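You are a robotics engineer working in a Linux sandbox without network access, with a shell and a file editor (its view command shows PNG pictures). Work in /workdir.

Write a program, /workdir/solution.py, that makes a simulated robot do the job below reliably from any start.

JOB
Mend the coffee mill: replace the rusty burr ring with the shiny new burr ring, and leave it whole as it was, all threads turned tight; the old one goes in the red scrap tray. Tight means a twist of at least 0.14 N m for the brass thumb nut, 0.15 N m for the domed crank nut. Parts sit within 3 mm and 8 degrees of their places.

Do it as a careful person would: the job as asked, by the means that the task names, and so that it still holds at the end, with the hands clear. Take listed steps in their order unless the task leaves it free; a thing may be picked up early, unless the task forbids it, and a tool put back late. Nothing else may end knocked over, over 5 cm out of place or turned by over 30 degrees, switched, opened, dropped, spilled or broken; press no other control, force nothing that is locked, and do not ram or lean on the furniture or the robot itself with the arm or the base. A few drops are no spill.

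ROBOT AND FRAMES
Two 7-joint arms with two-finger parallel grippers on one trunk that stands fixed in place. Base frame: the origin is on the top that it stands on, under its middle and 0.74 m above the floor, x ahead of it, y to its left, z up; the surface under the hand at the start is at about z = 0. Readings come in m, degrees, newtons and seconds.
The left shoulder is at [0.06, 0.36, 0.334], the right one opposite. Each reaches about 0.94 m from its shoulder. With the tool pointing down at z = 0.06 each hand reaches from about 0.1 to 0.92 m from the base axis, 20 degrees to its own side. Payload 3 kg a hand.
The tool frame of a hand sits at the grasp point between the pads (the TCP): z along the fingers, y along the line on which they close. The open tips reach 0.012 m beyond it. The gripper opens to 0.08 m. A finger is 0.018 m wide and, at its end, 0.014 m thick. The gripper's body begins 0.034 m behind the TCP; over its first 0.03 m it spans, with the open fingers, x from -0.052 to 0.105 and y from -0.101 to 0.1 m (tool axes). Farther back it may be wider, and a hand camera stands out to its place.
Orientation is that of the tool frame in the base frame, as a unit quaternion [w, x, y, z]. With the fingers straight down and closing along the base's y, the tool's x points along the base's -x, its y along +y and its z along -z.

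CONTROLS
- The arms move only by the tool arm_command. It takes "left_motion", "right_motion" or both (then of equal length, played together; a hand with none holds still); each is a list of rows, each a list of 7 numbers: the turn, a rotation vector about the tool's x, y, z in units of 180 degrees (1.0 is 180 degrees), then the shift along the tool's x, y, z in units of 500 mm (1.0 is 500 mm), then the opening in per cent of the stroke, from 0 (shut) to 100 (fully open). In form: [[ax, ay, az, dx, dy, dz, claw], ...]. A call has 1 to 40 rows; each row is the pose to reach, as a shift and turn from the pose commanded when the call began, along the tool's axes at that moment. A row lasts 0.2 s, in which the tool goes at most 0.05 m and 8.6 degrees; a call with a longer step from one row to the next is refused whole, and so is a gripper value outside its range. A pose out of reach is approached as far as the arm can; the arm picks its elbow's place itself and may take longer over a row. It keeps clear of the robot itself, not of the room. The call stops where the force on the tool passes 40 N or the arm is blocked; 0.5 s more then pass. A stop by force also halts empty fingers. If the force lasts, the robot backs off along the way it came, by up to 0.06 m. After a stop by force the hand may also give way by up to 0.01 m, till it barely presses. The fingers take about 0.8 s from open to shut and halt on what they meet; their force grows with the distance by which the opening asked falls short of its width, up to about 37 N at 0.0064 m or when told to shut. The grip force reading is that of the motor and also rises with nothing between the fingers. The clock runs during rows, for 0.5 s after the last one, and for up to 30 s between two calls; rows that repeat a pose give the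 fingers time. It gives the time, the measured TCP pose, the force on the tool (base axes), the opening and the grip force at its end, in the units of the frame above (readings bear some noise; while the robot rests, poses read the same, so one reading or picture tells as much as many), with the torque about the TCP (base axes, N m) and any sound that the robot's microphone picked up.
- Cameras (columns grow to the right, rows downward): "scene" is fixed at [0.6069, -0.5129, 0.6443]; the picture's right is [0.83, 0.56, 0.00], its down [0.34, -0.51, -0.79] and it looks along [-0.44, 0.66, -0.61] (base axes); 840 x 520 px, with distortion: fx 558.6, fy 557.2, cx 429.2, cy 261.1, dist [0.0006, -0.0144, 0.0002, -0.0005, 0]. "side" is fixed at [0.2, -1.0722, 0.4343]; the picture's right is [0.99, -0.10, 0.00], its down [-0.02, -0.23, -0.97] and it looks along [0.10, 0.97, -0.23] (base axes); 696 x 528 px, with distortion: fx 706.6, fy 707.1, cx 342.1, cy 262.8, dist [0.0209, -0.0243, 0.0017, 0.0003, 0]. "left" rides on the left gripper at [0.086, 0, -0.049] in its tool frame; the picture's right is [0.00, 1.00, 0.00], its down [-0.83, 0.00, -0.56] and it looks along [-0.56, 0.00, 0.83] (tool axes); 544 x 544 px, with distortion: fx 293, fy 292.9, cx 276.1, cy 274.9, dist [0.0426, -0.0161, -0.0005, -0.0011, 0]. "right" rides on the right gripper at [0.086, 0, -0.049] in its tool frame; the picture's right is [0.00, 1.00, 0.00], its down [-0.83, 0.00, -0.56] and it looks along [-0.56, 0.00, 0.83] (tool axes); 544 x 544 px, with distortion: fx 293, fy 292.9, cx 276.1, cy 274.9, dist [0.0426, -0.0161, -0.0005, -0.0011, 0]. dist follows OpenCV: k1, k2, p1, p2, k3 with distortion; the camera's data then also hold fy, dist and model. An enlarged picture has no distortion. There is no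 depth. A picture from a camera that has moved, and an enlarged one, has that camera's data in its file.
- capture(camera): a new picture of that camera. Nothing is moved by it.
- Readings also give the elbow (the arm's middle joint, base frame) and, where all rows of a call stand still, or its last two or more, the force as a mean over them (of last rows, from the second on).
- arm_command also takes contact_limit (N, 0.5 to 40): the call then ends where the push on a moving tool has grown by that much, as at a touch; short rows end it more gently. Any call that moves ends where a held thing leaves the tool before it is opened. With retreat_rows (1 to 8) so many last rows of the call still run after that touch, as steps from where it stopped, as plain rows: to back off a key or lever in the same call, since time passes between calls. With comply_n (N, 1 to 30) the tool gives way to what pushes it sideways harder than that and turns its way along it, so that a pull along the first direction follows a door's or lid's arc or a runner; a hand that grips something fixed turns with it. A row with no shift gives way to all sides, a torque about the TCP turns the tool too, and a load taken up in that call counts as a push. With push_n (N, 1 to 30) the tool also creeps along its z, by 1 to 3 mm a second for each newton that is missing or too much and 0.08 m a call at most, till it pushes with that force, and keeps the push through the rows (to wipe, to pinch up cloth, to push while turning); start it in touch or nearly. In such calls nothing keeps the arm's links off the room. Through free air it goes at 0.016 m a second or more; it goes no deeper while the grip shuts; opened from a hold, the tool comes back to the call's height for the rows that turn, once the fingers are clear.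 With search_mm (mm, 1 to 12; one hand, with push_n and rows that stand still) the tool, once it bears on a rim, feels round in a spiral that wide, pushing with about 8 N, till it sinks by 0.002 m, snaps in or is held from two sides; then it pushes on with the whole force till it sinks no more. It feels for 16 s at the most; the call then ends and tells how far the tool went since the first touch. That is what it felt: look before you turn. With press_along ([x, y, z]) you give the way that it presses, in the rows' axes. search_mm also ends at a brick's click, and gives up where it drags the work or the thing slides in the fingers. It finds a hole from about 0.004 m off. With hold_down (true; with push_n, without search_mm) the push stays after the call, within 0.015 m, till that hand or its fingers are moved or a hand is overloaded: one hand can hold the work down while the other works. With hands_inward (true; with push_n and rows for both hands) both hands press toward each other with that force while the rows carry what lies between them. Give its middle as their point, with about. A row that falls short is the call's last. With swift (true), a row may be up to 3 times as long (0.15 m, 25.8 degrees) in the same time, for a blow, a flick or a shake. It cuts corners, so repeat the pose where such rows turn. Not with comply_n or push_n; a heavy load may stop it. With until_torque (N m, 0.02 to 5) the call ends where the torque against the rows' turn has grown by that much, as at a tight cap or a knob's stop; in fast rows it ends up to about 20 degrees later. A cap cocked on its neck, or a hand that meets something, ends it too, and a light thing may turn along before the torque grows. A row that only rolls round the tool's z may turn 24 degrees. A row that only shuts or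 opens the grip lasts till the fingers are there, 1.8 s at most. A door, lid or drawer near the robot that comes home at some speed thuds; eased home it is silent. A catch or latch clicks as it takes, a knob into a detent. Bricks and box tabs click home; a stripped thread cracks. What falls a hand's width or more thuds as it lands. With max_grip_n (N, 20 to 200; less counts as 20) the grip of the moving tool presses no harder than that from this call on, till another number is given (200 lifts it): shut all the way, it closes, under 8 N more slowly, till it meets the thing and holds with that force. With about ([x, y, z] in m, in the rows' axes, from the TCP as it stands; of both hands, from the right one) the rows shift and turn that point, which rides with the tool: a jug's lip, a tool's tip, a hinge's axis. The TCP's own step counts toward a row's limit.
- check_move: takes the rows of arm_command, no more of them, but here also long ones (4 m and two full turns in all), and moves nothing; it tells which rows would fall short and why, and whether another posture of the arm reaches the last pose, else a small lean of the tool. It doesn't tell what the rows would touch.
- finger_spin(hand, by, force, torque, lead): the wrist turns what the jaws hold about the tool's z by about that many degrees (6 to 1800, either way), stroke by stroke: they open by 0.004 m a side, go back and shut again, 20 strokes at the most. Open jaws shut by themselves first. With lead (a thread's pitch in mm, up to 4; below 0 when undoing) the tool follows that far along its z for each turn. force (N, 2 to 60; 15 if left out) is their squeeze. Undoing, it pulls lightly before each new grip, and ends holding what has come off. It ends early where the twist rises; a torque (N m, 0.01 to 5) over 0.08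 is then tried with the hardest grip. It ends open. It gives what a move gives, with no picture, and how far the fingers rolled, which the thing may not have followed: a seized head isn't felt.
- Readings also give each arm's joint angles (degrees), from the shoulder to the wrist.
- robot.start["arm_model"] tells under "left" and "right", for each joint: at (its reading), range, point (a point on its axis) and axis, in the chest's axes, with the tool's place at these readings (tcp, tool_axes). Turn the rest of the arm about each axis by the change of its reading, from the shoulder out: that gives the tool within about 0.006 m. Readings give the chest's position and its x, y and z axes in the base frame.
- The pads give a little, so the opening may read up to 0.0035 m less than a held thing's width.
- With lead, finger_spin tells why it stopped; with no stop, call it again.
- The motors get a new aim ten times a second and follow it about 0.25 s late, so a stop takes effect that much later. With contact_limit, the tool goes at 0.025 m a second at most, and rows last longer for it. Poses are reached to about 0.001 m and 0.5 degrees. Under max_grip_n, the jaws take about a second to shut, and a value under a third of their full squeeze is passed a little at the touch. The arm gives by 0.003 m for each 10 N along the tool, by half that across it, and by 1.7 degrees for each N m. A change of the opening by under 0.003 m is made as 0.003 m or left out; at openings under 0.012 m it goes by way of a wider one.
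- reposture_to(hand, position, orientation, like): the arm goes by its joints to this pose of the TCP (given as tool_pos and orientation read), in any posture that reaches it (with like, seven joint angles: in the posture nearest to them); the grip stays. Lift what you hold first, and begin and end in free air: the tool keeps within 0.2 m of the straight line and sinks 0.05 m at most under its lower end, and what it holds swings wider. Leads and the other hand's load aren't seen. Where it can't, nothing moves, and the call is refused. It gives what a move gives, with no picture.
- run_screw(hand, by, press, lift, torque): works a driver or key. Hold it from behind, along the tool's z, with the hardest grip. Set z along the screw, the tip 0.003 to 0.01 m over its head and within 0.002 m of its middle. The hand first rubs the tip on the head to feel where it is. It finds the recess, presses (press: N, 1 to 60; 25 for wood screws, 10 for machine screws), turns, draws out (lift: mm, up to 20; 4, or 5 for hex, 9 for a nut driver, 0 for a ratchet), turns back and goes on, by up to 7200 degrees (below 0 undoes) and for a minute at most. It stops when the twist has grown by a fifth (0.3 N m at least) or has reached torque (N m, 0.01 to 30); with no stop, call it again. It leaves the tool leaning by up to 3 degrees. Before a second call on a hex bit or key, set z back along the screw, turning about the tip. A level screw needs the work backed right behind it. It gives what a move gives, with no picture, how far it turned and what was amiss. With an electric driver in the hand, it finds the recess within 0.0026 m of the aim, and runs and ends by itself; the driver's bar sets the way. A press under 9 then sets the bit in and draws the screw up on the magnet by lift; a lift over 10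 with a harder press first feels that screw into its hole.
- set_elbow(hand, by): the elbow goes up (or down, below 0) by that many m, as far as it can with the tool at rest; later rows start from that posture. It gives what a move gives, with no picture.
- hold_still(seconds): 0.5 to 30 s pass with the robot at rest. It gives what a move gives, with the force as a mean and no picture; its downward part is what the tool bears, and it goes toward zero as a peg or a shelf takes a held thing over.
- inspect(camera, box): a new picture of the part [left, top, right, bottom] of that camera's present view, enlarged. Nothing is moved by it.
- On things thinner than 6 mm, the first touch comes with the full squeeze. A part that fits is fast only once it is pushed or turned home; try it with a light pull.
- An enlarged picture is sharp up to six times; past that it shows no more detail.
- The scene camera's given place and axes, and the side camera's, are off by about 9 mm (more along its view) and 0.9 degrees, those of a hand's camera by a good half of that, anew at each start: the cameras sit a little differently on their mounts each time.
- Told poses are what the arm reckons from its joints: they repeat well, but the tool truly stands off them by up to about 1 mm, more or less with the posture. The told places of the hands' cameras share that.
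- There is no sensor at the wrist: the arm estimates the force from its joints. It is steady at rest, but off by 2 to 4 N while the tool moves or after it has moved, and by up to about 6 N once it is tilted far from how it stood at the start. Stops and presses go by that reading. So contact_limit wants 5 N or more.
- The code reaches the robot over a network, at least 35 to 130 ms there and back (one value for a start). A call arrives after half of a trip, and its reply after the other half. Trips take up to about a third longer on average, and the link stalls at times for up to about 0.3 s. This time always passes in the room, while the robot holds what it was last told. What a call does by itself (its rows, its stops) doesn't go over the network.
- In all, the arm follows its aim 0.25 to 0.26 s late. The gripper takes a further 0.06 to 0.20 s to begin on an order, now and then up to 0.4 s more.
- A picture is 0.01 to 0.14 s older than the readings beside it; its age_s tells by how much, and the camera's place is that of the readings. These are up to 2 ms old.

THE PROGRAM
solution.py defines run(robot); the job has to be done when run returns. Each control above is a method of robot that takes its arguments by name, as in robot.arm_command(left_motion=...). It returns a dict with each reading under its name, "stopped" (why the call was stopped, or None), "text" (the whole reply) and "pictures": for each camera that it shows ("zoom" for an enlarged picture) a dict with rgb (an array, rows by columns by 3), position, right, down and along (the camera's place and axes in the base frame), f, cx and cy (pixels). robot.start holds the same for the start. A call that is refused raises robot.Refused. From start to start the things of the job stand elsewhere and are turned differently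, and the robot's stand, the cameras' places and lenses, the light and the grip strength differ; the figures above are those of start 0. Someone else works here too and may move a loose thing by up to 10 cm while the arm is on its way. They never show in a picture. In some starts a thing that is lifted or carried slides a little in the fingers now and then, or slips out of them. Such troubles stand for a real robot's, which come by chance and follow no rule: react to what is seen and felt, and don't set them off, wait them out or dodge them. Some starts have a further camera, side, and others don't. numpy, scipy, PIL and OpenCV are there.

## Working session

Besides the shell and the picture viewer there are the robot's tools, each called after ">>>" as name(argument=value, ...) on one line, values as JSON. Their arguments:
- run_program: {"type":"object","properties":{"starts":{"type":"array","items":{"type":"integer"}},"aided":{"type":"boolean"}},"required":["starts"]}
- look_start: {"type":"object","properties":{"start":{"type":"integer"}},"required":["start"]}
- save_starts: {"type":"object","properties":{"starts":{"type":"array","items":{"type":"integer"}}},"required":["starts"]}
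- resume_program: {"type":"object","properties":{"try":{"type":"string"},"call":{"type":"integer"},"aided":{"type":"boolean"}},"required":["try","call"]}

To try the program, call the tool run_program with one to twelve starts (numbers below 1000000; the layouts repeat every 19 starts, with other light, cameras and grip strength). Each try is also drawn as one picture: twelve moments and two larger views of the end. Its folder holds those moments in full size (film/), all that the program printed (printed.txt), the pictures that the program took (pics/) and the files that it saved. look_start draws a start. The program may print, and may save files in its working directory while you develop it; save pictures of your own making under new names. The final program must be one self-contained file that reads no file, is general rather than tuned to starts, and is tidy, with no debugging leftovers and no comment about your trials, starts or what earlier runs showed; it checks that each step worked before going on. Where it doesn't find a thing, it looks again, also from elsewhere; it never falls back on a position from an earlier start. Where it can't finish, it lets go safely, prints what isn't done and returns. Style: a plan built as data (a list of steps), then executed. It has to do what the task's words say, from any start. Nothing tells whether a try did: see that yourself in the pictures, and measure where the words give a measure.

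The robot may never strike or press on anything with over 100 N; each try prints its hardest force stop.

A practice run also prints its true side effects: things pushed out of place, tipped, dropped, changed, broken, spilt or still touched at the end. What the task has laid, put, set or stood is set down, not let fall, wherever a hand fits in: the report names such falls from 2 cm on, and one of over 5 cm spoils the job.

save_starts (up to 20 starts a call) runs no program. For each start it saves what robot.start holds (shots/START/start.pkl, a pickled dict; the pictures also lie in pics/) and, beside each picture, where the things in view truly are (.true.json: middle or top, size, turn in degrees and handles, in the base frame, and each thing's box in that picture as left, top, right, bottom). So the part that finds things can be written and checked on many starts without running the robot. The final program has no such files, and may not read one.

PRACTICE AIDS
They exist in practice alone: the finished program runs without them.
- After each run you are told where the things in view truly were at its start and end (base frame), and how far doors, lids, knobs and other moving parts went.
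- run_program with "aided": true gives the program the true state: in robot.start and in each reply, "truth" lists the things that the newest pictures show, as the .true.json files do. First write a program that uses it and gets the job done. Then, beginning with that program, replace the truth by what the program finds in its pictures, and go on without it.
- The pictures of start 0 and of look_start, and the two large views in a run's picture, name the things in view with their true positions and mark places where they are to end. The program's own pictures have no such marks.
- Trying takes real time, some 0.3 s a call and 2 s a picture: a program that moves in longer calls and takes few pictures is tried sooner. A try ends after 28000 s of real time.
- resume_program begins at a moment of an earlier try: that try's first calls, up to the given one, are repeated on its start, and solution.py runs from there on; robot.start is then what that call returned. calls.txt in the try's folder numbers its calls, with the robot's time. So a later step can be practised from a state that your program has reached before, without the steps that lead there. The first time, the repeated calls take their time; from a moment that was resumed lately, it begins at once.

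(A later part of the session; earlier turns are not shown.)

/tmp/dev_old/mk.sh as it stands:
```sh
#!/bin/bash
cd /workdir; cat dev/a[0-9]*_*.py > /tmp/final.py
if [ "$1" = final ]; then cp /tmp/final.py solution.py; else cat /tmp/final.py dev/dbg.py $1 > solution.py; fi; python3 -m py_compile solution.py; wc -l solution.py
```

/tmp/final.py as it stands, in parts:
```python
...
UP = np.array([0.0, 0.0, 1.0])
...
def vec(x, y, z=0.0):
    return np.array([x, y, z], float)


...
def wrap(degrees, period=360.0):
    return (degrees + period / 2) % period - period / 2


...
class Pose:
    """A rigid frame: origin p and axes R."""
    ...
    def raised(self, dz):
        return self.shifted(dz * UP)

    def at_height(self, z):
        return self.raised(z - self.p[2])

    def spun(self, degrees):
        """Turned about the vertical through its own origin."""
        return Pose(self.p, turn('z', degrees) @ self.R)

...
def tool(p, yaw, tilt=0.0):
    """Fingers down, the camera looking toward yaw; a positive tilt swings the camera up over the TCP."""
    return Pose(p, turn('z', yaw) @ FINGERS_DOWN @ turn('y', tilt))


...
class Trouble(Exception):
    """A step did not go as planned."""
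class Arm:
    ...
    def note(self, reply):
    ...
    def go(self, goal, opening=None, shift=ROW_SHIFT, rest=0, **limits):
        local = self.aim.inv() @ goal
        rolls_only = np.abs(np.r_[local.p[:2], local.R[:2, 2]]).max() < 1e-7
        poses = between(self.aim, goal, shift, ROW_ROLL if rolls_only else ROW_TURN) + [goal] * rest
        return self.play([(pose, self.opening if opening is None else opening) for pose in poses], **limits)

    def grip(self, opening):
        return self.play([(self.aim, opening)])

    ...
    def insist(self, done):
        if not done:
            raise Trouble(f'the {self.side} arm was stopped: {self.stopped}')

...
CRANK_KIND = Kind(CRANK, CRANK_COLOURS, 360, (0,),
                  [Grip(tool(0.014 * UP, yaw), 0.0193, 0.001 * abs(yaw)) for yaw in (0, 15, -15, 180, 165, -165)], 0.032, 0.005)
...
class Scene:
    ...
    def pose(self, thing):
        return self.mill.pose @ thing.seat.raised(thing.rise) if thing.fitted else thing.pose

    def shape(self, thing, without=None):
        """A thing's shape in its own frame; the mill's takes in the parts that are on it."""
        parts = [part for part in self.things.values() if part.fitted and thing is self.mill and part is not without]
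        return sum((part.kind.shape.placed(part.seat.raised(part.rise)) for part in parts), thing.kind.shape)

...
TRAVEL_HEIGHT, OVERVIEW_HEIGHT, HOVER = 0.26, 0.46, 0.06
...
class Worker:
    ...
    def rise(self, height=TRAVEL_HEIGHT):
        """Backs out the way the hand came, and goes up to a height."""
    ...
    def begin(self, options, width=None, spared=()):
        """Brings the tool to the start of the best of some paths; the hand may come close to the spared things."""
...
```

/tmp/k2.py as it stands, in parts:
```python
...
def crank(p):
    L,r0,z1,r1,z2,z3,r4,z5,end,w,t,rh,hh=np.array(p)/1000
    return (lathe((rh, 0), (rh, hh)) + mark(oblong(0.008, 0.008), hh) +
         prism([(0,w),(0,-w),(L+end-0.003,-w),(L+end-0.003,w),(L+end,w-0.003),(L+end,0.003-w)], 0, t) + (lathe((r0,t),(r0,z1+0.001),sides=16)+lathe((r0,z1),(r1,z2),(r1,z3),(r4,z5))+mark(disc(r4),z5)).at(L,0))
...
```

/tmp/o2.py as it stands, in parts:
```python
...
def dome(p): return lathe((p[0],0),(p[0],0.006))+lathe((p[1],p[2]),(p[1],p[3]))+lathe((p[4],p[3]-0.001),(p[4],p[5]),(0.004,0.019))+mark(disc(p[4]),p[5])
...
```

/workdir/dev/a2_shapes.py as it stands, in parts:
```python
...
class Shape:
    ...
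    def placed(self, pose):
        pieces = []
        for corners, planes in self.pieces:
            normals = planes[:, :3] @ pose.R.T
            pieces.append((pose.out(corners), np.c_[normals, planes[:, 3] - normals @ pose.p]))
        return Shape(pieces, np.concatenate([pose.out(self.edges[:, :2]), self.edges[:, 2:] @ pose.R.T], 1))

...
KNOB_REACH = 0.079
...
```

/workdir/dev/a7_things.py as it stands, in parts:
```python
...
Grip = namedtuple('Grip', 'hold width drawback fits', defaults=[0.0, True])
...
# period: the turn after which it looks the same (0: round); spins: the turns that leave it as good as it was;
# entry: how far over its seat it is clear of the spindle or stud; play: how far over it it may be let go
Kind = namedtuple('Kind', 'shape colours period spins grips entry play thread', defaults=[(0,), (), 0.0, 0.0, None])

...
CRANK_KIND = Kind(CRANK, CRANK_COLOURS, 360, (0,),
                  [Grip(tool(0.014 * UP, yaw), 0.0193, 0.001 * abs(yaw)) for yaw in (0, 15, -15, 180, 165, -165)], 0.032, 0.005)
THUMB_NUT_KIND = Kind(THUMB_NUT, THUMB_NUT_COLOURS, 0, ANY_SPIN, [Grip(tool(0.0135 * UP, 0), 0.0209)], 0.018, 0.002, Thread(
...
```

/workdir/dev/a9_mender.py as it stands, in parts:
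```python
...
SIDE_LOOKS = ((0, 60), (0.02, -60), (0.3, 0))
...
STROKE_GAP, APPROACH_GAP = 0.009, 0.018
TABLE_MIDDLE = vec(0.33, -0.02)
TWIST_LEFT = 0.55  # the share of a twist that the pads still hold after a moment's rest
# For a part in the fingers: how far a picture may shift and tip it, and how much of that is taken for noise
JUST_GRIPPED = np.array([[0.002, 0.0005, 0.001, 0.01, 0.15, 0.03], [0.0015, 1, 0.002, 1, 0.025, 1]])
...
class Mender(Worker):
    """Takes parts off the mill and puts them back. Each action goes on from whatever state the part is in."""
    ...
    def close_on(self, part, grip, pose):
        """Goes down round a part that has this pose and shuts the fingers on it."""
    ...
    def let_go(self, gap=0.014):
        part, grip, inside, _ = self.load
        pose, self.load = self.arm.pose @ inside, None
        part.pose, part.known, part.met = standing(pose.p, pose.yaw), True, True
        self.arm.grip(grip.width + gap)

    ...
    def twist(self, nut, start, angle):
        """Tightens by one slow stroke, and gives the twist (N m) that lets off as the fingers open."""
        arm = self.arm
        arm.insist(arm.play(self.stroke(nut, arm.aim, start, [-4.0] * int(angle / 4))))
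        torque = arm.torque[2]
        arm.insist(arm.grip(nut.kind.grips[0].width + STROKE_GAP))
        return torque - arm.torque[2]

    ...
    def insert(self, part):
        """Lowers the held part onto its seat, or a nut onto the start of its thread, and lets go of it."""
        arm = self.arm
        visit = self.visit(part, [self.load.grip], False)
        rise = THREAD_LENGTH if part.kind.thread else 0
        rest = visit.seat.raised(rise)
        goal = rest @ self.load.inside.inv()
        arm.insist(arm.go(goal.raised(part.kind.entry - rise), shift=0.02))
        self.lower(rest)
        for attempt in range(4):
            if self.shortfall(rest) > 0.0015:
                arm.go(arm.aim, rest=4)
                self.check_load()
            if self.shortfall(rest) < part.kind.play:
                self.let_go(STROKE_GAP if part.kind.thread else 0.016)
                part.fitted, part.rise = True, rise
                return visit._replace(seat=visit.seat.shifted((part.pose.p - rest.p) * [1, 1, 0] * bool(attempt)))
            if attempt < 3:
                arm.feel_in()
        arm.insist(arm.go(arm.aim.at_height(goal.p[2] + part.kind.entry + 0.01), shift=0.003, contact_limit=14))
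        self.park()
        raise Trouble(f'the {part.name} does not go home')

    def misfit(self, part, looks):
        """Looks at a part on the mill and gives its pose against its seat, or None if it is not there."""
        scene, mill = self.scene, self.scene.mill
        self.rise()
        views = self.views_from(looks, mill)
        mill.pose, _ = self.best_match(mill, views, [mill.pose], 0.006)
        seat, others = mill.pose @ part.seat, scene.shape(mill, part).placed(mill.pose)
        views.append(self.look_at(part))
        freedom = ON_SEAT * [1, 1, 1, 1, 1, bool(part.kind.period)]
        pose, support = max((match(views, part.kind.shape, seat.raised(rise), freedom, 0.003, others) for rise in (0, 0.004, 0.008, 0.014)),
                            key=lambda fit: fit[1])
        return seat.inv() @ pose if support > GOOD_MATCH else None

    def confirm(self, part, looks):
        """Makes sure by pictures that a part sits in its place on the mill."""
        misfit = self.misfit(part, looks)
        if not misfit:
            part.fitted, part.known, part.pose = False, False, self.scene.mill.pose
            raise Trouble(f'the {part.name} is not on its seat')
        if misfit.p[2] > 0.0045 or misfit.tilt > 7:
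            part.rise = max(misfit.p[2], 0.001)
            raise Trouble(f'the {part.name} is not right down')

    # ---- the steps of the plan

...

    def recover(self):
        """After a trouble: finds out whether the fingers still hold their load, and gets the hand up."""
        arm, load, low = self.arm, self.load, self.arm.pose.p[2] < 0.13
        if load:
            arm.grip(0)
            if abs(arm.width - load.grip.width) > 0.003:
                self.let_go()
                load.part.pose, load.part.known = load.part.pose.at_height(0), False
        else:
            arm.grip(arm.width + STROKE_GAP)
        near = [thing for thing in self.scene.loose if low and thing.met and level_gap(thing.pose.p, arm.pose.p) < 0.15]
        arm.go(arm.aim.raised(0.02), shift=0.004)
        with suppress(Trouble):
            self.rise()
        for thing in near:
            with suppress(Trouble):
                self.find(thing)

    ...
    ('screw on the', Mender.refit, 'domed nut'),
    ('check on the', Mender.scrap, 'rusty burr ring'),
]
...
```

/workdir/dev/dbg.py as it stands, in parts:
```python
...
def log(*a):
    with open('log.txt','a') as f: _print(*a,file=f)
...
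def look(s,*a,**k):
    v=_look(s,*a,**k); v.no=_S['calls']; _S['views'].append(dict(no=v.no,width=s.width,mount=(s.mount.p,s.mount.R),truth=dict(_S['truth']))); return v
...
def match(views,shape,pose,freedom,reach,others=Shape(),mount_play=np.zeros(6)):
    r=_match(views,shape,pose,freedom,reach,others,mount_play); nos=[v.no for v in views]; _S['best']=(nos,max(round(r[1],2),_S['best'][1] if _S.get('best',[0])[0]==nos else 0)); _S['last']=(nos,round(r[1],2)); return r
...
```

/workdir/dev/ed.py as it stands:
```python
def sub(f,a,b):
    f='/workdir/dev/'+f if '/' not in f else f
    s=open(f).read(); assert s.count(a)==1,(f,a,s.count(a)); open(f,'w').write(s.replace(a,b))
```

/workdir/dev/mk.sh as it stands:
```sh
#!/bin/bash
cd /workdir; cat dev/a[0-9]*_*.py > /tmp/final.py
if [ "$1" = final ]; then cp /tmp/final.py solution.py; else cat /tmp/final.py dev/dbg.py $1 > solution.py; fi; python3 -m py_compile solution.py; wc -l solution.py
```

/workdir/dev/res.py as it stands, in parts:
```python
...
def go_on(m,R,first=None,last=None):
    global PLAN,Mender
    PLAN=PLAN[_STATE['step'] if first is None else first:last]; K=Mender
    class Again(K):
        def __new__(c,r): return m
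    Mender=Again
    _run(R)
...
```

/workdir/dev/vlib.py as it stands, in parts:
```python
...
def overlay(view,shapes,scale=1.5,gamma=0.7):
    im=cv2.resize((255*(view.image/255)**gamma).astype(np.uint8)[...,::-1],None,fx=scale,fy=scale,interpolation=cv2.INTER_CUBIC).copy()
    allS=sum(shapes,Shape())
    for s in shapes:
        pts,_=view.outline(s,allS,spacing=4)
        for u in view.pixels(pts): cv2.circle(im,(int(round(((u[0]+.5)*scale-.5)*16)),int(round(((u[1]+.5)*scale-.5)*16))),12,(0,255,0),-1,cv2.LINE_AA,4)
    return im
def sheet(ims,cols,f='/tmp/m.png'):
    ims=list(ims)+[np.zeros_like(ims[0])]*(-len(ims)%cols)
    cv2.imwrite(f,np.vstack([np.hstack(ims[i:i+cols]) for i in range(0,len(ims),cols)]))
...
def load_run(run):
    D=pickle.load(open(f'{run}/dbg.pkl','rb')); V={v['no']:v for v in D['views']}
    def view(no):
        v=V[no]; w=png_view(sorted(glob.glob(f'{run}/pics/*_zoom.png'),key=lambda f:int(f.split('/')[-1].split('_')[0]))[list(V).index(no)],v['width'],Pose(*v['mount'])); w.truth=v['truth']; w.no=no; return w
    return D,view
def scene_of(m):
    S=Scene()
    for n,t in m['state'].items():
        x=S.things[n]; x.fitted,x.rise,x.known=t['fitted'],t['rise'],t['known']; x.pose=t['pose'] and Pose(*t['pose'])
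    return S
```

```bash
cd /workdir; cat > /tmp/x.py <<'EOF'
def main(m,R):
    arm,S=m.arm,m.scene; crank,dome=S.things['crank'],S.things['domed nut']; mill=S.mill
    def knob(angle,spin): return mill.pose@crank.seat.spun(angle)@tool(vec(KNOB_REACH,0,0.029),spin)
    def square():
        opts=[(0,[Pose(mill.pose.p+0.26*UP,knob(0,s).R).spun(60),Pose(mill.pose.p+0.26*UP,knob(0,s).R),knob(-10,s).at_height(0.22),knob(-10,s),knob(10,s)],s) for s in (0,180)]
        r=m.begin(opts,0.04,[mill]); mf=m.misfit(crank,r.path[:2]); a=mf.yaw; s=r.choice
        arm.go(knob(a,s).at_height(0.22),0.04); arm.go(knob(a,s),shift=0.005,contact_limit=12); arm.grip(0)
        for b in (3,6,9,11):
            arm.go(knob(a+b,s),shift=0.001,rest=2); arm.look(arm.pose.p,0.3)
        arm.grip(0.04); arm.go(arm.aim.at_height(0.22)); m.misfit(crank,r.path[:2][::-1])
    square()
    visit=m.visit(dome,dome.kind.grips,False); m.close_on(dome,visit.grip,visit.seat)
    start=visit.seat@visit.grip.hold
    for i in range(4): m.twist(dome,start,16); 
    m.rise(); square()
EOF
python3 dev/res.py 037_start16 543 /tmp/x.py
```

```text
1558 solution.py
```

>>> resume_program(try="037_start16", call=543, aided=true)

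```text
start 16: the program ran to its end; ended at 1153 s after 11 calls; force stops 0; side effects: none; picture: runs/038_start16/film.png
truly, at the start (base frame, m): coffee mill box middle [0.202, 0.122, 0.087], turned -97.0 degrees; grounds drawer middle [0.186, 0.124, 0.031], turned -97.0 degrees; shiny new burr ring middle [0.44, 0.043, 0.011], turned 176.0 degrees; copper hopper middle [0.202, 0.122, 0.118], turned -52.0 degrees; mill crank middle [0.197, 0.082, 0.166], turned -97.0 degrees; brass thumb nut middle [0.244, 0.068, 0.103], turned -97.0 degrees; brass thumb nut middle [0.161, 0.176, 0.103], turned -97.0 degrees; domed crank nut middle [0.202, 0.122, 0.171], turned -97.0 degrees; scrap top [0.374, -0.258, 0.004], turned 53.0 degrees; leaflet middle [0.613, 0.075, 0.133], turned -91.0 degrees; red scrap tray middle [0.374, -0.258, 0.011], turned 53.0 degrees
truly, at the end (base frame, m): coffee mill box middle [0.203, 0.119, 0.087], turned -97.0 degrees; grounds drawer middle [0.187, 0.122, 0.031], turned -97.0 degrees; shiny new burr ring middle [0.203, 0.12, 0.093], turned -96.0 degrees; copper hopper middle [0.203, 0.12, 0.118], turned -52.0 degrees; mill crank middle [0.192, 0.081, 0.165], turned -106.0 degrees; brass thumb nut middle [0.246, 0.066, 0.103], turned -119.0 degrees; brass thumb nut middle [0.161, 0.173, 0.103], turned -155.0 degrees; domed crank nut middle [0.203, 0.119, 0.17], turned 167.0 degrees; rusty burr ring middle [0.385, -0.241, 0.015], turned -90.0 degrees; scrap top [0.374, -0.258, 0.004], turned 53.0 degrees; leaflet middle [0.613, 0.075, 0.133], turned -91.0 degrees
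EXC Traceback (most recent call last):
  File "solution.py", line 1541, in run
    try: main(restore(R),R)
         ~~~~^^^^^^^^^^^^^^
  File "solution.py", line 1554, in main
    square()
    ~~~~~~^^
  File "solution.py", line 1549, in square
    r=m.begin(opts,0.04,[mill]); mf=m.misfit(crank,r.path[:2]); a=mf.yaw; s=r.choice
                                                                  ^^^^^^
AttributeError: 'NoneType' object has no attribute 'yaw'
```

```bash
cd /workdir; cat runs/038_start16/log.txt | cut -c1-200; python3 - <<'EOF'
exec(open('/workdir/dev/vlib.py').read())
D,view=load_run('/workdir/runs/038_start16'); m=D['matches'][-1]; S=scene_of(m); S.mill.pose=Pose(*m['pose'])
sheet([overlay(view(v['no']),[S.shape(S.mill).placed(S.mill.pose)],1.0) for v in D['views']],3)
EOF
```

```text
  travel  merit 1.99 to (0.2025,0.1192,0.2600|-36.6,180.0) end (0.2071,0.0403,0.1760|-86.6,180.0) q[ 72.  -3.   1. 133.   0.  49. -70.]
    #1 t1148.3 rep0 p[0.2024, 0.1191, 0.2599] F[-1.9, 0.6, 1.0] Tz-0.11 w0.0322 J[68, -3, 5, 134, 1, 49, -70]  
        T box[([0.203, 0.119, 0.087], -97.0, 0)] new[([0.203, 0.12, 0.093], -96.0, 0)] hopper[([0.203, 0.12, 0.118], -52.0, 0)] crank[([0.192, 0.081, 0.165], -106.0, 0)] thumb[([0.246, 0.066, 0.103], 
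    #2 t1149.1 arm1 p[0.2024, 0.119, 0.2599] F[-1.9, 0.6, 1.0] Tz-0.11 w0.0322 J[68, -3, 5, 134, 1, 49, -70]  
    #4 t1150.3 arm2 p[0.2024, 0.119, 0.2598] F[-1.8, 0.6, 0.9] Tz-0.11 w0.0322 J[68, -3, 5, 134, 1, 49, -70]  
    #6 t1151.9 arm4 p[0.2027, 0.1188, 0.2597] F[-1.6, 0.4, 0.2] Tz-0.21 w0.0322 J[65, -3, 8, 134, 0, 49, -10]  
  =best_match coffee mill (0.2026,0.1193,0.0000|-96.6,0.0) ([5, 7], 0.59) was (0.2025,0.1192,0.0000|-96.6,0.0)
  =misfit crank None
PRINT EXC Traceback (most recent call last):
  File "solution.py", line 1541, in run
    try: main(restore(R),R)
         ~~~~^^^^^^^^^^^^^^
  File "solution.py", line 1554, in main
    square()
    ~~~~~~^^
  File "solution.py", line 1549, in square
    r=m.begin(opts,0.04,[mill]); mf=m.misfit(crank,r.path[:2]); a=mf.yaw; s=r.choice
                                                                  ^^^^^^
AttributeError: 'NoneType' object has no attribute 'yaw'

END 1151.9 8
```

View /tmp/m.png

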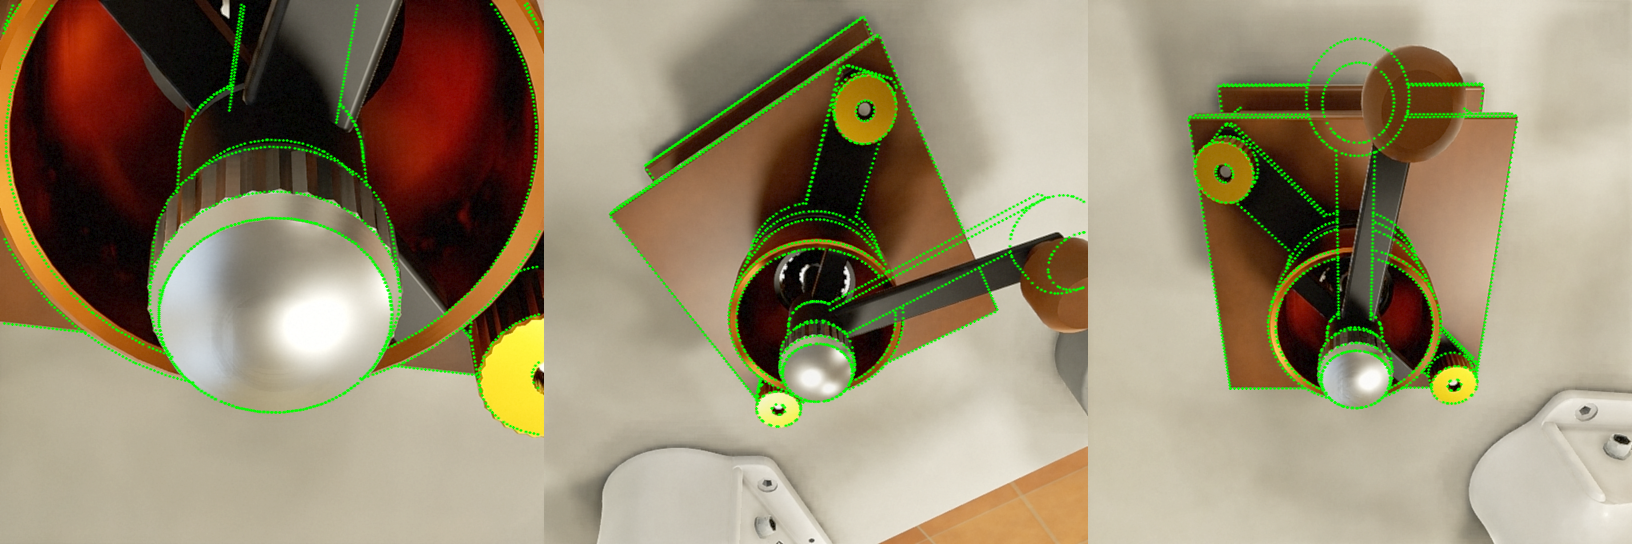

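```bash
cd /workdir; python3 - <<'EOF'
exec(open('/workdir/dev/ed.py').read())
sub('a9_mender.py','''        pose, support = max((match(views, part.kind.shape, seat.raised(rise), freedom, 0.003, others) for rise in (0, 0.004, 0.008, 0.014)),
                            key=lambda fit: fit[1])
''','''        starts = [seat.raised(rise).spun(spin) for rise in (0, 0.004, 0.008, 0.014)
                  for spin in ((-10, -5, 0, 5, 10) if part.kind is CRANK_KIND else (0,))]
        pose, support = max((match(views, part.kind.shape, start, freedom, 0.003, others) for start in starts), key=lambda fit: fit[1])
''')
EOF
python3 dev/res.py 037_start16 543 /tmp/x.py
```

```text
1559 solution.py
```

>>> resume_program(try="037_start16", call=543, aided=true)

```text
start 16: the program ran to its end; ended at 1251 s after 88 calls; force stops 0; side effects: none; picture: runs/039_start16/film.png
truly, at the start (base frame, m): coffee mill box middle [0.202, 0.122, 0.087], turned -97.0 degrees; grounds drawer middle [0.186, 0.124, 0.031], turned -97.0 degrees; shiny new burr ring middle [0.44, 0.043, 0.011], turned 176.0 degrees; copper hopper middle [0.202, 0.122, 0.118], turned -52.0 degrees; mill crank middle [0.197, 0.082, 0.166], turned -97.0 degrees; brass thumb nut middle [0.244, 0.068, 0.103], turned -97.0 degrees; brass thumb nut middle [0.161, 0.176, 0.103], turned -97.0 degrees; domed crank nut middle [0.202, 0.122, 0.171], turned -97.0 degrees; scrap top [0.374, -0.258, 0.004], turned 53.0 degrees; leaflet middle [0.613, 0.075, 0.133], turned -91.0 degrees; red scrap tray middle [0.374, -0.258, 0.011], turned 53.0 degrees
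truly, at the end (base frame, m): coffee mill box middle [0.203, 0.119, 0.087], turned -97.0 degrees; grounds drawer middle [0.187, 0.122, 0.031], turned -98.0 degrees; shiny new burr ring middle [0.202, 0.119, 0.093], turned -97.0 degrees; copper hopper middle [0.203, 0.119, 0.118], turned -52.0 degrees; mill crank middle [0.204, 0.079, 0.165], turned -88.0 degrees; brass thumb nut middle [0.245, 0.066, 0.103], turned -119.0 degrees; brass thumb nut middle [0.161, 0.173, 0.103], turned -156.0 degrees; domed crank nut middle [0.203, 0.119, 0.17], turned -177.0 degrees; rusty burr ring middle [0.385, -0.241, 0.015], turned -90.0 degrees; scrap top [0.374, -0.258, 0.004], turned 53.0 degrees; leaflet middle [0.613, 0.075, 0.133], turned -91.0 degrees
```

```bash
cd /workdir; cat runs/039_start16/log.txt | sed -E 's/ (new|hopper|rusty|tray|leaf)\[\(\[[^]]*\][^]]*\]//g; s/ thumb\[.*\)\] dome/ dome/; s/ J\[.*//' | cut -c1-170
```

```text
  travel  merit 1.99 to (0.2025,0.1192,0.2600|-36.6,180.0) end (0.2071,0.0403,0.1760|-86.6,180.0) q[ 72.  -3.   1. 133.   0.  49. -70.]
    #1 t1148.3 rep0 p[0.2024, 0.1193, 0.2599] F[-1.9, 0.6, 1.0] Tz-0.11 w0.0322
        T box[([0.203, 0.119, 0.087], -97.0, 0)] crank[([0.192, 0.081, 0.165], -106.0, 0)] dome[([0.203, 0.119, 0.17], 167.0, 0)]
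    #2 t1149.1 arm1 p[0.2024, 0.1192, 0.2599] F[-1.9, 0.6, 1.0] Tz-0.11 w0.0322
    #4 t1150.3 arm2 p[0.2024, 0.1192, 0.2598] F[-1.8, 0.6, 0.9] Tz-0.11 w0.0322
        T
    #6 t1151.9 arm4 p[0.2027, 0.119, 0.2597] F[-1.6, 0.4, 0.2] Tz-0.21 w0.0322
  =best_match coffee mill (0.2024,0.1191,0.0000|-96.6,0.0) ([5, 7], 0.58) was (0.2025,0.1192,0.0000|-96.6,0.0)
  =misfit crank [-0.7  0.6  1.8][ -0.5   0.6 -10.2]
    #9 t1156.9 arm3 p[0.1797, 0.0435, 0.2202] F[-0.6, 1.3, 0.1] Tz-0.25 w0.04
        T
    #10 t1159.4 arm9 p[0.1792, 0.0437, 0.1757] F[-1.4, 1.1, 0.6] Tz-0.09 w0.04
    #11 t1160.6 arm1 p[0.1798, 0.0432, 0.1759] F[0.1, 0.4, 0.6] Tz-0.11 w0.023
        T crank[([0.191, 0.08, 0.166], -107.0, 0)] thumb[([0.245, 0.066, 0.103], -119.0, 0), ([0.161, 0.173, 0.103], -156.0, 0)]
    #12 t1162.7 arm7 p[0.1833, 0.0424, 0.1759] F[-1.3, 1.1, 1.4] Tz-0.29 w0.023
        T crank[([0.193, 0.08, 0.165], -104.0, 0)] dome[([0.203, 0.119, 0.17], 169.0, 0)]
    #14 t1164.9 arm7 p[0.1871, 0.0415, 0.1758] F[-3.3, -2.5, 1.6] Tz-0.1 w0.023
        T crank[([0.195, 0.079, 0.165], -101.0, 0)] dome[([0.203, 0.119, 0.17], 172.0, 0)]
    #16 t1167.1 arm7 p[0.1913, 0.041, 0.1758] F[-2.5, -2.2, 0.7] Tz-0.13 w0.023
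        T crank[([0.197, 0.079, 0.165], -98.0, 0)] dome[([0.203, 0.119, 0.17], 175.0, 0)]
    #18 t1168.9 arm5 p[0.1942, 0.0405, 0.1759] F[-2.2, -1.4, 1.7] Tz-0.11 w0.023
        T crank[([0.198, 0.079, 0.166], -96.0, 0)] dome[([0.203, 0.119, 0.17], 176.0, 0)]
    #20 t1170.3 arm1 p[0.1942, 0.0405, 0.1759] F[-1.3, 0.8, 1.0] Tz-0.14 w0.04
        T crank[([0.199, 0.079, 0.165], -96.0, 0)]
    #21 t1171.3 arm2 p[0.1939, 0.0401, 0.2201] F[-1.8, 0.2, 0.7] Tz-0.2 w0.04
    #22 t1172.4 arm2 p[0.1947, 0.0398, 0.2602] F[-1.4, 0.0, 1.3] Tz-0.23 w0.04
    #23 t1173.6 arm3 p[0.2023, 0.1191, 0.2597] F[-2.1, 0.5, 0.1] Tz-0.14 w0.04
    #25 t1175.2 arm4 p[0.2021, 0.1192, 0.2596] F[-1.7, 0.3, 0.4] Tz-0.19 w0.04
  =best_match coffee mill (0.2021,0.1188,0.0000|-96.8,0.0) ([24, 26], 0.68) was (0.2024,0.1191,0.0000|-96.6,0.0)
  =misfit crank [-0.1 -0.1  0.3][-0.6 -0.1  0.5]
  travel  merit 1.99 to (0.2021,0.1188,0.2600|30.2,180.0) end (0.2021,0.1188,0.1743|163.2,180.0) q[  75.   -3.   -1.  133.   -0.   49. -137.]
    #28 t1181.4 rep0 p[0.2021, 0.1193, 0.2595] F[-1.2, -0.4, 1.0] Tz-0.12 w0.04
    #29 t1182.3 arm1 p[0.2021, 0.1193, 0.2596] F[-1.2, -0.4, 1.0] Tz-0.11 w0.04
  CHECK right hand would fall short: row 5 (row 5: joint 2, 7 at its end (1 is at the shoulder); short by 0.002 m and 11.0 degrees; another posture of the arm reaches the
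  travel  merit 1.99 to (0.2021,0.1188,0.2600|50.2,180.0) end (0.2021,0.1188,0.1743|-176.8,180.0) q[  75.   -3.   -1.  134.   -0.   49. -157.]
    #31 t1184.0 rep0 p[0.2021, 0.1193, 0.2595] F[-1.4, -0.3, 0.9] Tz-0.15 w0.04
    #32 t1184.8 arm1 p[0.2021, 0.1193, 0.2595] F[-1.4, -0.3, 0.9] Tz-0.15 w0.04
  CHECK right hand would fall short: row 5 (row 5: joint 7 at its end (1 is at the shoulder); short by 0.0 m and 32.0 degrees; another posture of the arm reaches the last
  travel  merit 1.99 to (0.2021,0.1188,0.2600|70.2,180.0) end (0.2021,0.1188,0.1743|-156.8,180.0) q[  72.   -3.    2.  134.    0.   49. -177.]
    #34 t1186.5 rep0 p[0.2023, 0.1183, 0.26] F[-1.9, 0.1, 0.3] Tz-0.03 w0.04
    #35 t1187.4 arm1 p[0.2023, 0.1184, 0.2599] F[-1.9, 0.3, 0.6] Tz-0.02 w0.04
  CHECK right hand would fall short: row 5 (row 5: joint 2, 7 at its end (1 is at the shoulder); short by 0.001 m and 52.0 degrees; another posture of the arm reaches the
  travel  merit 1.97 to (0.2021,0.1188,0.2600|-89.8,180.0) end (0.2021,0.1188,0.1743|163.2,180.0) q[ 75.  -3.  -1. 133.  -0.  49. -17.]
    #37 t1192.9 rep0 p[0.2026, 0.1185, 0.2597] F[-1.6, 0.4, -0.1] Tz-0.22 w0.04
    #38 t1193.7 arm1 p[0.2026, 0.1186, 0.2597] F[-1.6, 0.5, 0.0] Tz-0.22 w0.04
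    #40 t1194.9 arm2 p[0.2026, 0.1186, 0.2597] F[-1.5, 0.5, 0.0] Tz-0.22 w0.04
    #42 t1196.5 arm4 p[0.2025, 0.1187, 0.2597] F[-2.1, -0.1, 0.2] Tz-0.25 w0.04
  =best_match coffee mill (0.2022,0.1190,0.0000|-96.8,0.0) ([41, 43], 0.68) was (0.2021,0.1188,0.0000|-96.8,0.0)
    #44 t1198.6 arm2 p[0.2025, 0.1195, 0.2024] F[-1.6, 0.8, 0.1] Tz-0.08 w0.04
    #45 t1199.6 arm1 p[0.2025, 0.1194, 0.2025] F[-1.6, 0.7, 0.0] Tz-0.07 w0.0322
    #46 t1200.5 arm1 p[0.2025, 0.1194, 0.2025] F[-1.6, 0.8, 0.1] Tz-0.07 w0.0322
    #47 t1202.5 arm7 p[0.2026, 0.1191, 0.1741] F[-2.0, 1.1, 1.1] Tz-0.15 w0.0322
    #48 t1203.6 arm1 p[0.2024, 0.119, 0.1741] F[-2.7, 0.0, 1.7] Tz-0.18 w0.023
    #49 t1206.8 arm7 p[0.2027, 0.1188, 0.1738] F[-0.1, 0.5, 0.5] Tz-0.12 w0.0228
        T crank[([0.198, 0.079, 0.165], -96.0, 0)]
    #50 t1208.6 arm1 p[0.2023, 0.1191, 0.1743] F[-1.5, 0.0, 0.8] Tz-0.01 w0.0317
  =twist domed nut 16 -> -0.110
    #51 t1211.3 arm7 p[0.2025, 0.1189, 0.1745] F[-2.0, 0.5, 0.5] Tz-0.14 w0.023
        T crank[([0.198, 0.079, 0.166], -97.0, 0)] dome[([0.203, 0.119, 0.17], 175.0, 0)]
    #52 t1212.3 arm1 p[0.2026, 0.1189, 0.1745] F[-2.2, 0.1, 0.5] Tz-0.21 w0.0317
  =twist domed nut 16 -> 0.070
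    #53 t1214.9 arm7 p[0.2023, 0.1191, 0.1746] F[-1.0, -0.5, 0.0] Tz-0.29 w0.023
    #54 t1216.0 arm1 p[0.2023, 0.1191, 0.1746] F[-1.2, -0.8, -0.1] Tz-0.32 w0.032
  =twist domed nut 16 -> 0.030
    #55 t1218.7 arm7 p[0.2022, 0.119, 0.1747] F[-1.7, 1.0, 2.4] Tz-0.02 w0.023
        T crank[([0.198, 0.079, 0.165], -98.0, 0)]
    #56 t1220.2 arm1 p[0.2022, 0.119, 0.1747] F[-1.8, -0.1, 1.1] Tz-0.09 w0.032
  =twist domed nut 16 -> 0.070
    #57 t1221.1 arm1 p[0.202, 0.1187, 0.2021] F[-1.3, 0.1, 0.5] Tz-0.2 w0.032
    #58 t1222.1 arm2 p[0.2023, 0.1185, 0.2604] F[-2.9, 0.0, -0.2] Tz-0.31 w0.032
  travel  merit 1.99 to (0.2022,0.1190,0.2600|-36.8,180.0) end (0.2065,0.0401,0.1760|-86.8,180.0) q[ 72.  -3.   1. 133.   0.  49. -70.]
    #59 t1223.3 rep0 p[0.2025, 0.1189, 0.26] F[-2.2, 0.6, 0.5] Tz-0.33 w0.032
    #60 t1224.2 arm1 p[0.2025, 0.1189, 0.26] F[-2.2, 0.6, 0.5] Tz-0.33 w0.032
    #62 t1225.3 arm2 p[0.2025, 0.1189, 0.26] F[-2.2, 0.6, 0.5] Tz-0.33 w0.032
    #64 t1227.0 arm4 p[0.2022, 0.1189, 0.2599] F[-1.6, 0.3, 0.2] Tz-0.14 w0.032
  =best_match coffee mill (0.2020,0.1189,0.0000|-97.3,0.0) ([63, 65], 0.68) was (0.2022,0.1190,0.0000|-96.8,0.0)
  =misfit crank [-0.5  0.5  1.5][-0.4  0.3 -0.6]
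    #67 t1231.5 arm3 p[0.1909, 0.0402, 0.2197] F[-1.7, 1.4, 0.6] Tz-0.16 w0.0398
    #68 t1234.0 arm9 p[0.1914, 0.0407, 0.176] F[-1.2, 0.4, 1.3] Tz-0.15 w0.0398
    #69 t1235.0 arm1 p[0.1913, 0.0403, 0.1756] F[-0.9, 1.8, 1.3] Tz-0.1 w0.023
        T crank[([0.197, 0.079, 0.165], -98.0, 0)] dome[([0.203, 0.119, 0.17], 174.0, 0)]
    #70 t1237.1 arm7 p[0.1952, 0.0399, 0.1755] F[-2.9, -2.2, 0.4] Tz-0.06 w0.023
        T crank[([0.199, 0.079, 0.166], -95.0, 0)] dome[([0.203, 0.119, 0.17], 177.0, 0)]
    #72 t1239.2 arm7 p[0.1995, 0.0397, 0.1755] F[-3.3, -1.5, 2.3] Tz-0.11 w0.023
        T crank[([0.201, 0.079, 0.166], -92.0, 0)] dome[([0.203, 0.119, 0.17], 179.0, 0)]
    #74 t1241.5 arm7 p[0.2031, 0.0394, 0.1755] F[-2.1, -0.8, 0.7] Tz-0.12 w0.023
        T crank[([0.203, 0.079, 0.166], -90.0, 0)] dome[([0.203, 0.119, 0.17], -178.0, 0)]
    #76 t1243.2 arm5 p[0.2056, 0.0397, 0.1756] F[-4.1, -1.3, 1.4] Tz-0.25 w0.023
        T crank[([0.204, 0.079, 0.166], -88.0, 0)] dome[([0.203, 0.119, 0.17], -177.0, 0)]
    #78 t1244.4 arm1 p[0.2057, 0.0397, 0.1756] F[-2.2, 0.6, 0.8] Tz-0.31 w0.04
        T crank[([0.204, 0.079, 0.165], -88.0, 0)]
    #79 t1245.5 arm2 p[0.2055, 0.0399, 0.2199] F[-1.5, 0.5, 0.9] Tz-0.2 w0.04
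    #80 t1246.5 arm2 p[0.2062, 0.0398, 0.26] F[-2.7, 0.6, -0.1] Tz-0.19 w0.04
    #81 t1247.8 arm3 p[0.2017, 0.1189, 0.2599] F[-1.1, 0.3, 0.6] Tz-0.21 w0.04
    #83 t1249.4 arm4 p[0.202, 0.1188, 0.26] F[-0.2, 0.8, 0.4] Tz-0.27 w0.04
  =best_match coffee mill (0.2020,0.1190,0.0000|-97.1,0.0) ([82, 84], 0.59) was (0.2020,0.1189,0.0000|-97.3,0.0)
  =misfit crank [0.  0.  0.6][-0.7 -0.5  9.1]
END 1249.4 85
```

```bash
cd /workdir; python3 - <<'EOF'
exec(open('/workdir/dev/ed.py').read())
sub('a7_things.py','''# entry: how far over its seat it is clear of the spindle or stud; play: how far over it it may be let go
Kind = namedtuple('Kind', 'shape colours period spins grips entry play thread', defaults=[(0,), (), 0.0, 0.0, None])''',
'''# entry: how far over its seat it is clear of the spindle or stud; play: how far over it it may be let go;
# lead: how far it is turned on its seat against the way in which its nut will drag it
Kind = namedtuple('Kind', 'shape colours period spins grips entry play thread lead', defaults=[(0,), (), 0.0, 0.0, None, 0.0])''')
sub('a7_things.py','''for yaw in (0, 15, -15, 180, 165, -165)], 0.032, 0.005)''','''for yaw in (0, 15, -15, 180, 165, -165)], 0.032, 0.005, lead=8)
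KNOB_GRIPS = [Grip(tool(vec(KNOB_REACH, 0, 0.029), yaw), 0.023, 0.002 * abs(wrap(yaw, 180))) for yaw in (0, 30, -30, 150, 180, 210)]''')
sub('a9_mender.py','''                self.let_go(STROKE_GAP if part.kind.thread else 0.016)
''','''                if part.kind.lead:
                    arm.insist(arm.go(arm.aim.spun(part.kind.lead), rest=2))
                self.let_go(STROKE_GAP if part.kind.thread else 0.016)
''')
sub('a9_mender.py','''    def recover(self):''','''    def square_up(self, crank):
        """Turns the crank by its knob to the middle of the play that it has on the spindle."""
        arm, mill, options = self.arm, self.scene.mill, []
        for grip, (drawback, side) in product(KNOB_GRIPS, SIDE_LOOKS):
            down = mill.pose @ crank.seat @ grip.hold
            looks = [Pose(mill.pose.p + TRAVEL_HEIGHT * UP, down.R).spun(spin) for spin in (side, 0)]
            options.append((drawback + grip.drawback, [*looks, down.at_height(TRAVEL_HEIGHT), down], (grip, looks)))
        grip, looks = self.begin(options, grip.width + APPROACH_GAP, [mill]).choice
        for _ in range(3):
            yaw = self.confirm(crank, looks).yaw
            if abs(yaw) < SQUARE:
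                return
            self.close_on(crank, grip, mill.pose @ crank.seat.spun(yaw))
            arm.insist(arm.go(mill.pose @ crank.seat.spun(np.sign(yaw) * SQUARE / 2) @ grip.hold, shift=0.001, rest=2))
            arm.insist(arm.grip(grip.width + APPROACH_GAP))
        raise Trouble(f'the {crank.name} does not stay square')

    def recover(self):''')
sub('a9_mender.py','''            raise Trouble(f'the {part.name} is not right down')
''','''            raise Trouble(f'the {part.name} is not right down')
        return misfit
''')
sub('a9_mender.py','''TABLE_MIDDLE = vec(0.33, -0.02)
''','''TABLE_MIDDLE = vec(0.33, -0.02)
SQUARE = 3.0
''')
sub('a9_mender.py','''    ('check on the',''','''    ('square up the', Mender.square_up, 'crank'),
    ('check on the',''')
EOF
cat > /tmp/x.py <<'EOF'
def main(m,R):
    go_on(m,R,last=-1)
    dome=m.scene.things['domed nut']; arm=m.arm
    visit=m.visit(dome,dome.kind.grips,False); m.close_on(dome,visit.grip,visit.seat)
    for tq in (0.1,0.15,0.2,0.25,0.3):
        r=R.finger_spin(hand='right',by=30,force=60,torque=tq,lead=1); log(tq,r['text'][-400:]); arm.note(r); arm.look()
EOF
python3 dev/res.py 037_start16 441 /tmp/x.py
cat > dev/sl.sh <<'EOF'
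sed -E 's/ (new|hopper|rusty|tray|leaf)\[\(\[[^]]*\][^]]*\]//g; s/ thumb\[\(\[[^]]*\][^]]*\][^]]*\]//; s/ J\[[^]]*\]//' | grep -v "^ *T$" | cut -c1-170
EOF
```

```text
1574 solution.py
```

>>> resume_program(try="037_start16", call=441, aided=true)

```text
start 16: the program ran to its end; ended at 1273 s after 158 calls; force stops 0; side effects: none; picture: runs/040_start16/film.png
truly, at the start (base frame, m): coffee mill box middle [0.202, 0.122, 0.087], turned -97.0 degrees; grounds drawer middle [0.186, 0.124, 0.031], turned -97.0 degrees; shiny new burr ring middle [0.44, 0.043, 0.011], turned 176.0 degrees; copper hopper middle [0.202, 0.122, 0.118], turned -52.0 degrees; mill crank middle [0.197, 0.082, 0.166], turned -97.0 degrees; brass thumb nut middle [0.244, 0.068, 0.103], turned -97.0 degrees; brass thumb nut middle [0.161, 0.176, 0.103], turned -97.0 degrees; domed crank nut middle [0.202, 0.122, 0.171], turned -97.0 degrees; scrap top [0.374, -0.258, 0.004], turned 53.0 degrees; leaflet middle [0.613, 0.075, 0.133], turned -91.0 degrees; red scrap tray middle [0.374, -0.258, 0.011], turned 53.0 degrees
truly, at the end (base frame, m): coffee mill box middle [0.202, 0.12, 0.087], turned -96.0 degrees; grounds drawer middle [0.186, 0.123, 0.031], turned -96.0 degrees; shiny new burr ring middle [0.202, 0.12, 0.093], turned -96.0 degrees; copper hopper middle [0.202, 0.121, 0.118], turned -51.0 degrees; mill crank middle [0.196, 0.08, 0.166], turned -99.0 degrees; brass thumb nut middle [0.245, 0.068, 0.103], turned -118.0 degrees; brass thumb nut middle [0.16, 0.173, 0.103], turned -155.0 degrees; domed crank nut middle [0.202, 0.12, 0.17], turned 179.0 degrees; rusty burr ring middle [0.385, -0.241, 0.015], turned -90.0 degrees; scrap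 top [0.374, -0.258, 0.004], turned 53.0 degrees; leaflet middle [0.613, 0.075, 0.133], turned -91.0 degrees; red scrap tray middle [0.374, -0.258, 0.011], turned 53.0 degrees
The mill is mended.
```

```bash
cd /workdir; cat runs/040_start16/log.txt | bash dev/sl.sh | awk '/insert crank/{c=1} c' | grep -v "^    #" | grep -v "^left_\|^right_\|^chest\|travel\|best_match"
```

```text
  insert crank 
        T crank[([0.4, -0.103, 0.078], 60.0, 0)]
        T crank[([0.4, -0.103, 0.264], 60.0, 0)]
        T crank[([0.165, 0.104, 0.26], -156.0, 5)]
        T crank[([0.165, 0.104, 0.261], -156.0, 5)]
        T crank[([0.198, 0.08, 0.261], -96.0, 5)]
  =check_load  crank  inside [-0.8  0.  -0.4][-0.   2.6  0. ] seen [-2.3  0.2 -0.2][-0.1  5.9  0.1] ([24], 0.82)
        T crank[([0.198, 0.081, 0.205], -96.0, 3)]
        T crank[([0.198, 0.081, 0.195], -96.0, 2)]
        T crank[([0.198, 0.08, 0.177], -96.0, 2)]
        T crank[([0.198, 0.08, 0.177], -96.0, 1)]
  =lower  err [-0.2 -0.6 13.3] F[-1.2  1.1  0.8] crank
  =check_load  crank  inside [-0.8  0.  -0.4][-0.   2.6  0. ] seen [-2.3  0.3 -0.2][-0.1  5.   0.2] ([30], 0.75)
  feel_in  
        T crank[([0.199, 0.08, 0.165], -96.0, 2)]
        T crank[([0.204, 0.08, 0.165], -88.0, 2)]
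        T crank[([0.198, 0.079, 0.163], -96.0, 5)]
  =misfit crank [-0.8  0.2  2.3][ 2.1  5.2 -0.4]
STEP refit domed nut call 40 t1006.6
  pick_up domed nut 
        T dome[([0.34, -0.031, 0.01], -168.0, 0)]
  =check_load  domed nut fresh inside [ 0.3 -0.   0.6][0. 0. 0.] seen [-0.1  0.3  0.3][ 0.2  0.2 -0.1] ([53], 0.76)
        T dome[([0.339, -0.032, 0.039], -168.0, 0)]
  insert domed nut 
        T dome[([0.34, -0.031, 0.069], -168.0, 0)]
        T dome[([0.34, -0.032, 0.256], -168.0, 0)]
        T dome[([0.203, 0.121, 0.256], -47.0, 1)]
  CHECK right hand would fall short: row 5 (row 5: joint 7 at its end (1 is at the shoulder); short by 0.0 m and 13.0 degrees; another posture of the arm reaches the last
        T dome[([0.202, 0.121, 0.256], -27.0, 1)]
        T dome[([0.203, 0.121, 0.256], -27.0, 1)]
  CHECK right hand would fall short: row 5 (row 5: joint 2, 7 at its end (1 is at the shoulder); short by 0.001 m and 33.0 degrees; another posture of the arm reaches the
        T dome[([0.203, 0.121, 0.255], -7.0, 1)]
        T dome[([0.203, 0.121, 0.256], -7.0, 1)]
  CHECK right hand would fall short: row 5 (row 5: joint 2, 7 at its end (1 is at the shoulder); short by 0.002 m and 53.0 degrees; another posture of the arm reaches the
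        T dome[([0.203, 0.12, 0.256], -167.0, 1)]
        T dome[([0.203, 0.12, 0.256], -166.0, 1)]
        T dome[([0.203, 0.121, 0.256], -107.0, 0)]
  =check_load  domed nut  inside [ 0.3 -0.   0.5][-0. -0. -0.] seen [-0.1  0.3  0.2][ 0.3  0.1 -0.1] ([73], 0.8)
        T dome[([0.202, 0.12, 0.198], -107.0, 0)]
        T dome[([0.203, 0.12, 0.189], -107.0, 0)]
        T dome[([0.203, 0.121, 0.177], -106.0, 0)]
  =lower  err [ 0.2  0.1 -0. ] F[-1.4 -0.1  3.6] domed nut
  screw_down domed nut 
        T dome[([0.203, 0.121, 0.176], -81.0, 0)]
        T dome[([0.203, 0.121, 0.175], -56.0, 0)]
        T dome[([0.203, 0.121, 0.174], -32.0, 0)]
        T dome[([0.203, 0.121, 0.173], -6.0, 0)]
        T crank[([0.199, 0.079, 0.164], -96.0, 4)] dome[([0.203, 0.121, 0.172], 20.0, 0)]
        T crank[([0.199, 0.08, 0.165], -96.0, 2)] dome[([0.203, 0.12, 0.171], 45.0, 0)]
        T crank[([0.197, 0.08, 0.166], -97.0, 0)] dome[([0.203, 0.121, 0.171], -122.0, 0)]
        T crank[([0.195, 0.081, 0.166], -100.0, 0)] dome[([0.203, 0.121, 0.17], -166.0, 0)]
        T crank[([0.195, 0.081, 0.166], -101.0, 0)]
  =twist domed nut 44 -> 0.190
        T crank[([0.193, 0.081, 0.165], -104.0, 0)] dome[([0.203, 0.121, 0.17], 178.0, 0)]
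  =twist domed nut 44 -> 0.090
        T crank[([0.192, 0.081, 0.165], -105.0, 0)] dome[([0.203, 0.121, 0.17], 174.0, 0)]
  =twist domed nut 44 -> 0.160
        T dome[([0.203, 0.121, 0.17], 173.0, 0)]
  =twist domed nut 44 -> 0.140
        T dome[([0.203, 0.121, 0.17], 172.0, 0)]
  =twist domed nut 44 -> 0.140
  =misfit domed nut [ 0.  -0.   0.5][ 0.2 -0.3 -0. ]
STEP square_up crank call 103 t1150.6
  =misfit crank [-0.6  0.6  1.8][ -0.6   0.6 -10. ]
        T box[([0.203, 0.12, 0.087], -96.0, 0)] crank[([0.191, 0.081, 0.165], -106.0, 0)] dome[([0.203, 0.12, 0.17], 172.0, 0)]
        T crank[([0.197, 0.08, 0.165], -98.0, 0)] dome[([0.203, 0.12, 0.17], 179.0, 0)]
        T dome[([0.202, 0.12, 0.17], 179.0, 0)]
  =misfit crank [-0.2  0.2  0.7][-0.3 -0.1 -1.9]
PRINT The mill is mended.
  CHECK right hand would fall short: row 5 (row 5: joint 7 at its end (1 is at the shoulder); short by 0.0 m and 13.0 degrees; another posture of the arm reaches the last
  CHECK right hand would fall short: row 5 (row 5: joint 7 at its end (1 is at the shoulder); short by 0.0 m and 33.0 degrees; another posture of the arm reaches the last
  CHECK right hand would fall short: row 5 (row 5: joint 2, 7 at its end (1 is at the shoulder); short by 0.002 m and 52.0 degrees; another posture of the arm reaches the
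        T dome[([0.203, 0.12, 0.17], 179.0, 0)]
        T crank[([0.197, 0.08, 0.166], -98.0, 0)]
0.1 .09, 1.18]
fingers rolled: 0.0
strokes: 2
stopped: the twist at the wrist rose to the torque asked for
        T dome[([0.203, 0.12, 0.17], 180.0, 0)]
0.15 .28, 0.18]
fingers rolled: 0.0
strokes: 2
stopped: the twist at the wrist rose to the torque asked for
        T box[([0.202, 0.12, 0.087], -96.0, 0)] dome[([0.202, 0.12, 0.17], 180.0, 0)]
0.2 01, 0.11]
fingers rolled: 1.0
strokes: 2
stopped: the twist at the wrist rose to the torque asked for
0.25 63, 0.47]
fingers rolled: 1.0
strokes: 2
stopped: the twist at the wrist rose to the torque asked for
        T crank[([0.196, 0.08, 0.166], -99.0, 0)] dome[([0.202, 0.12, 0.17], 179.0, 0)]
0.3 43, -0.04]
fingers rolled: 2.0
strokes: 2
stopped: the twist at the wrist rose to the torque asked for
END 1272.8 155
```

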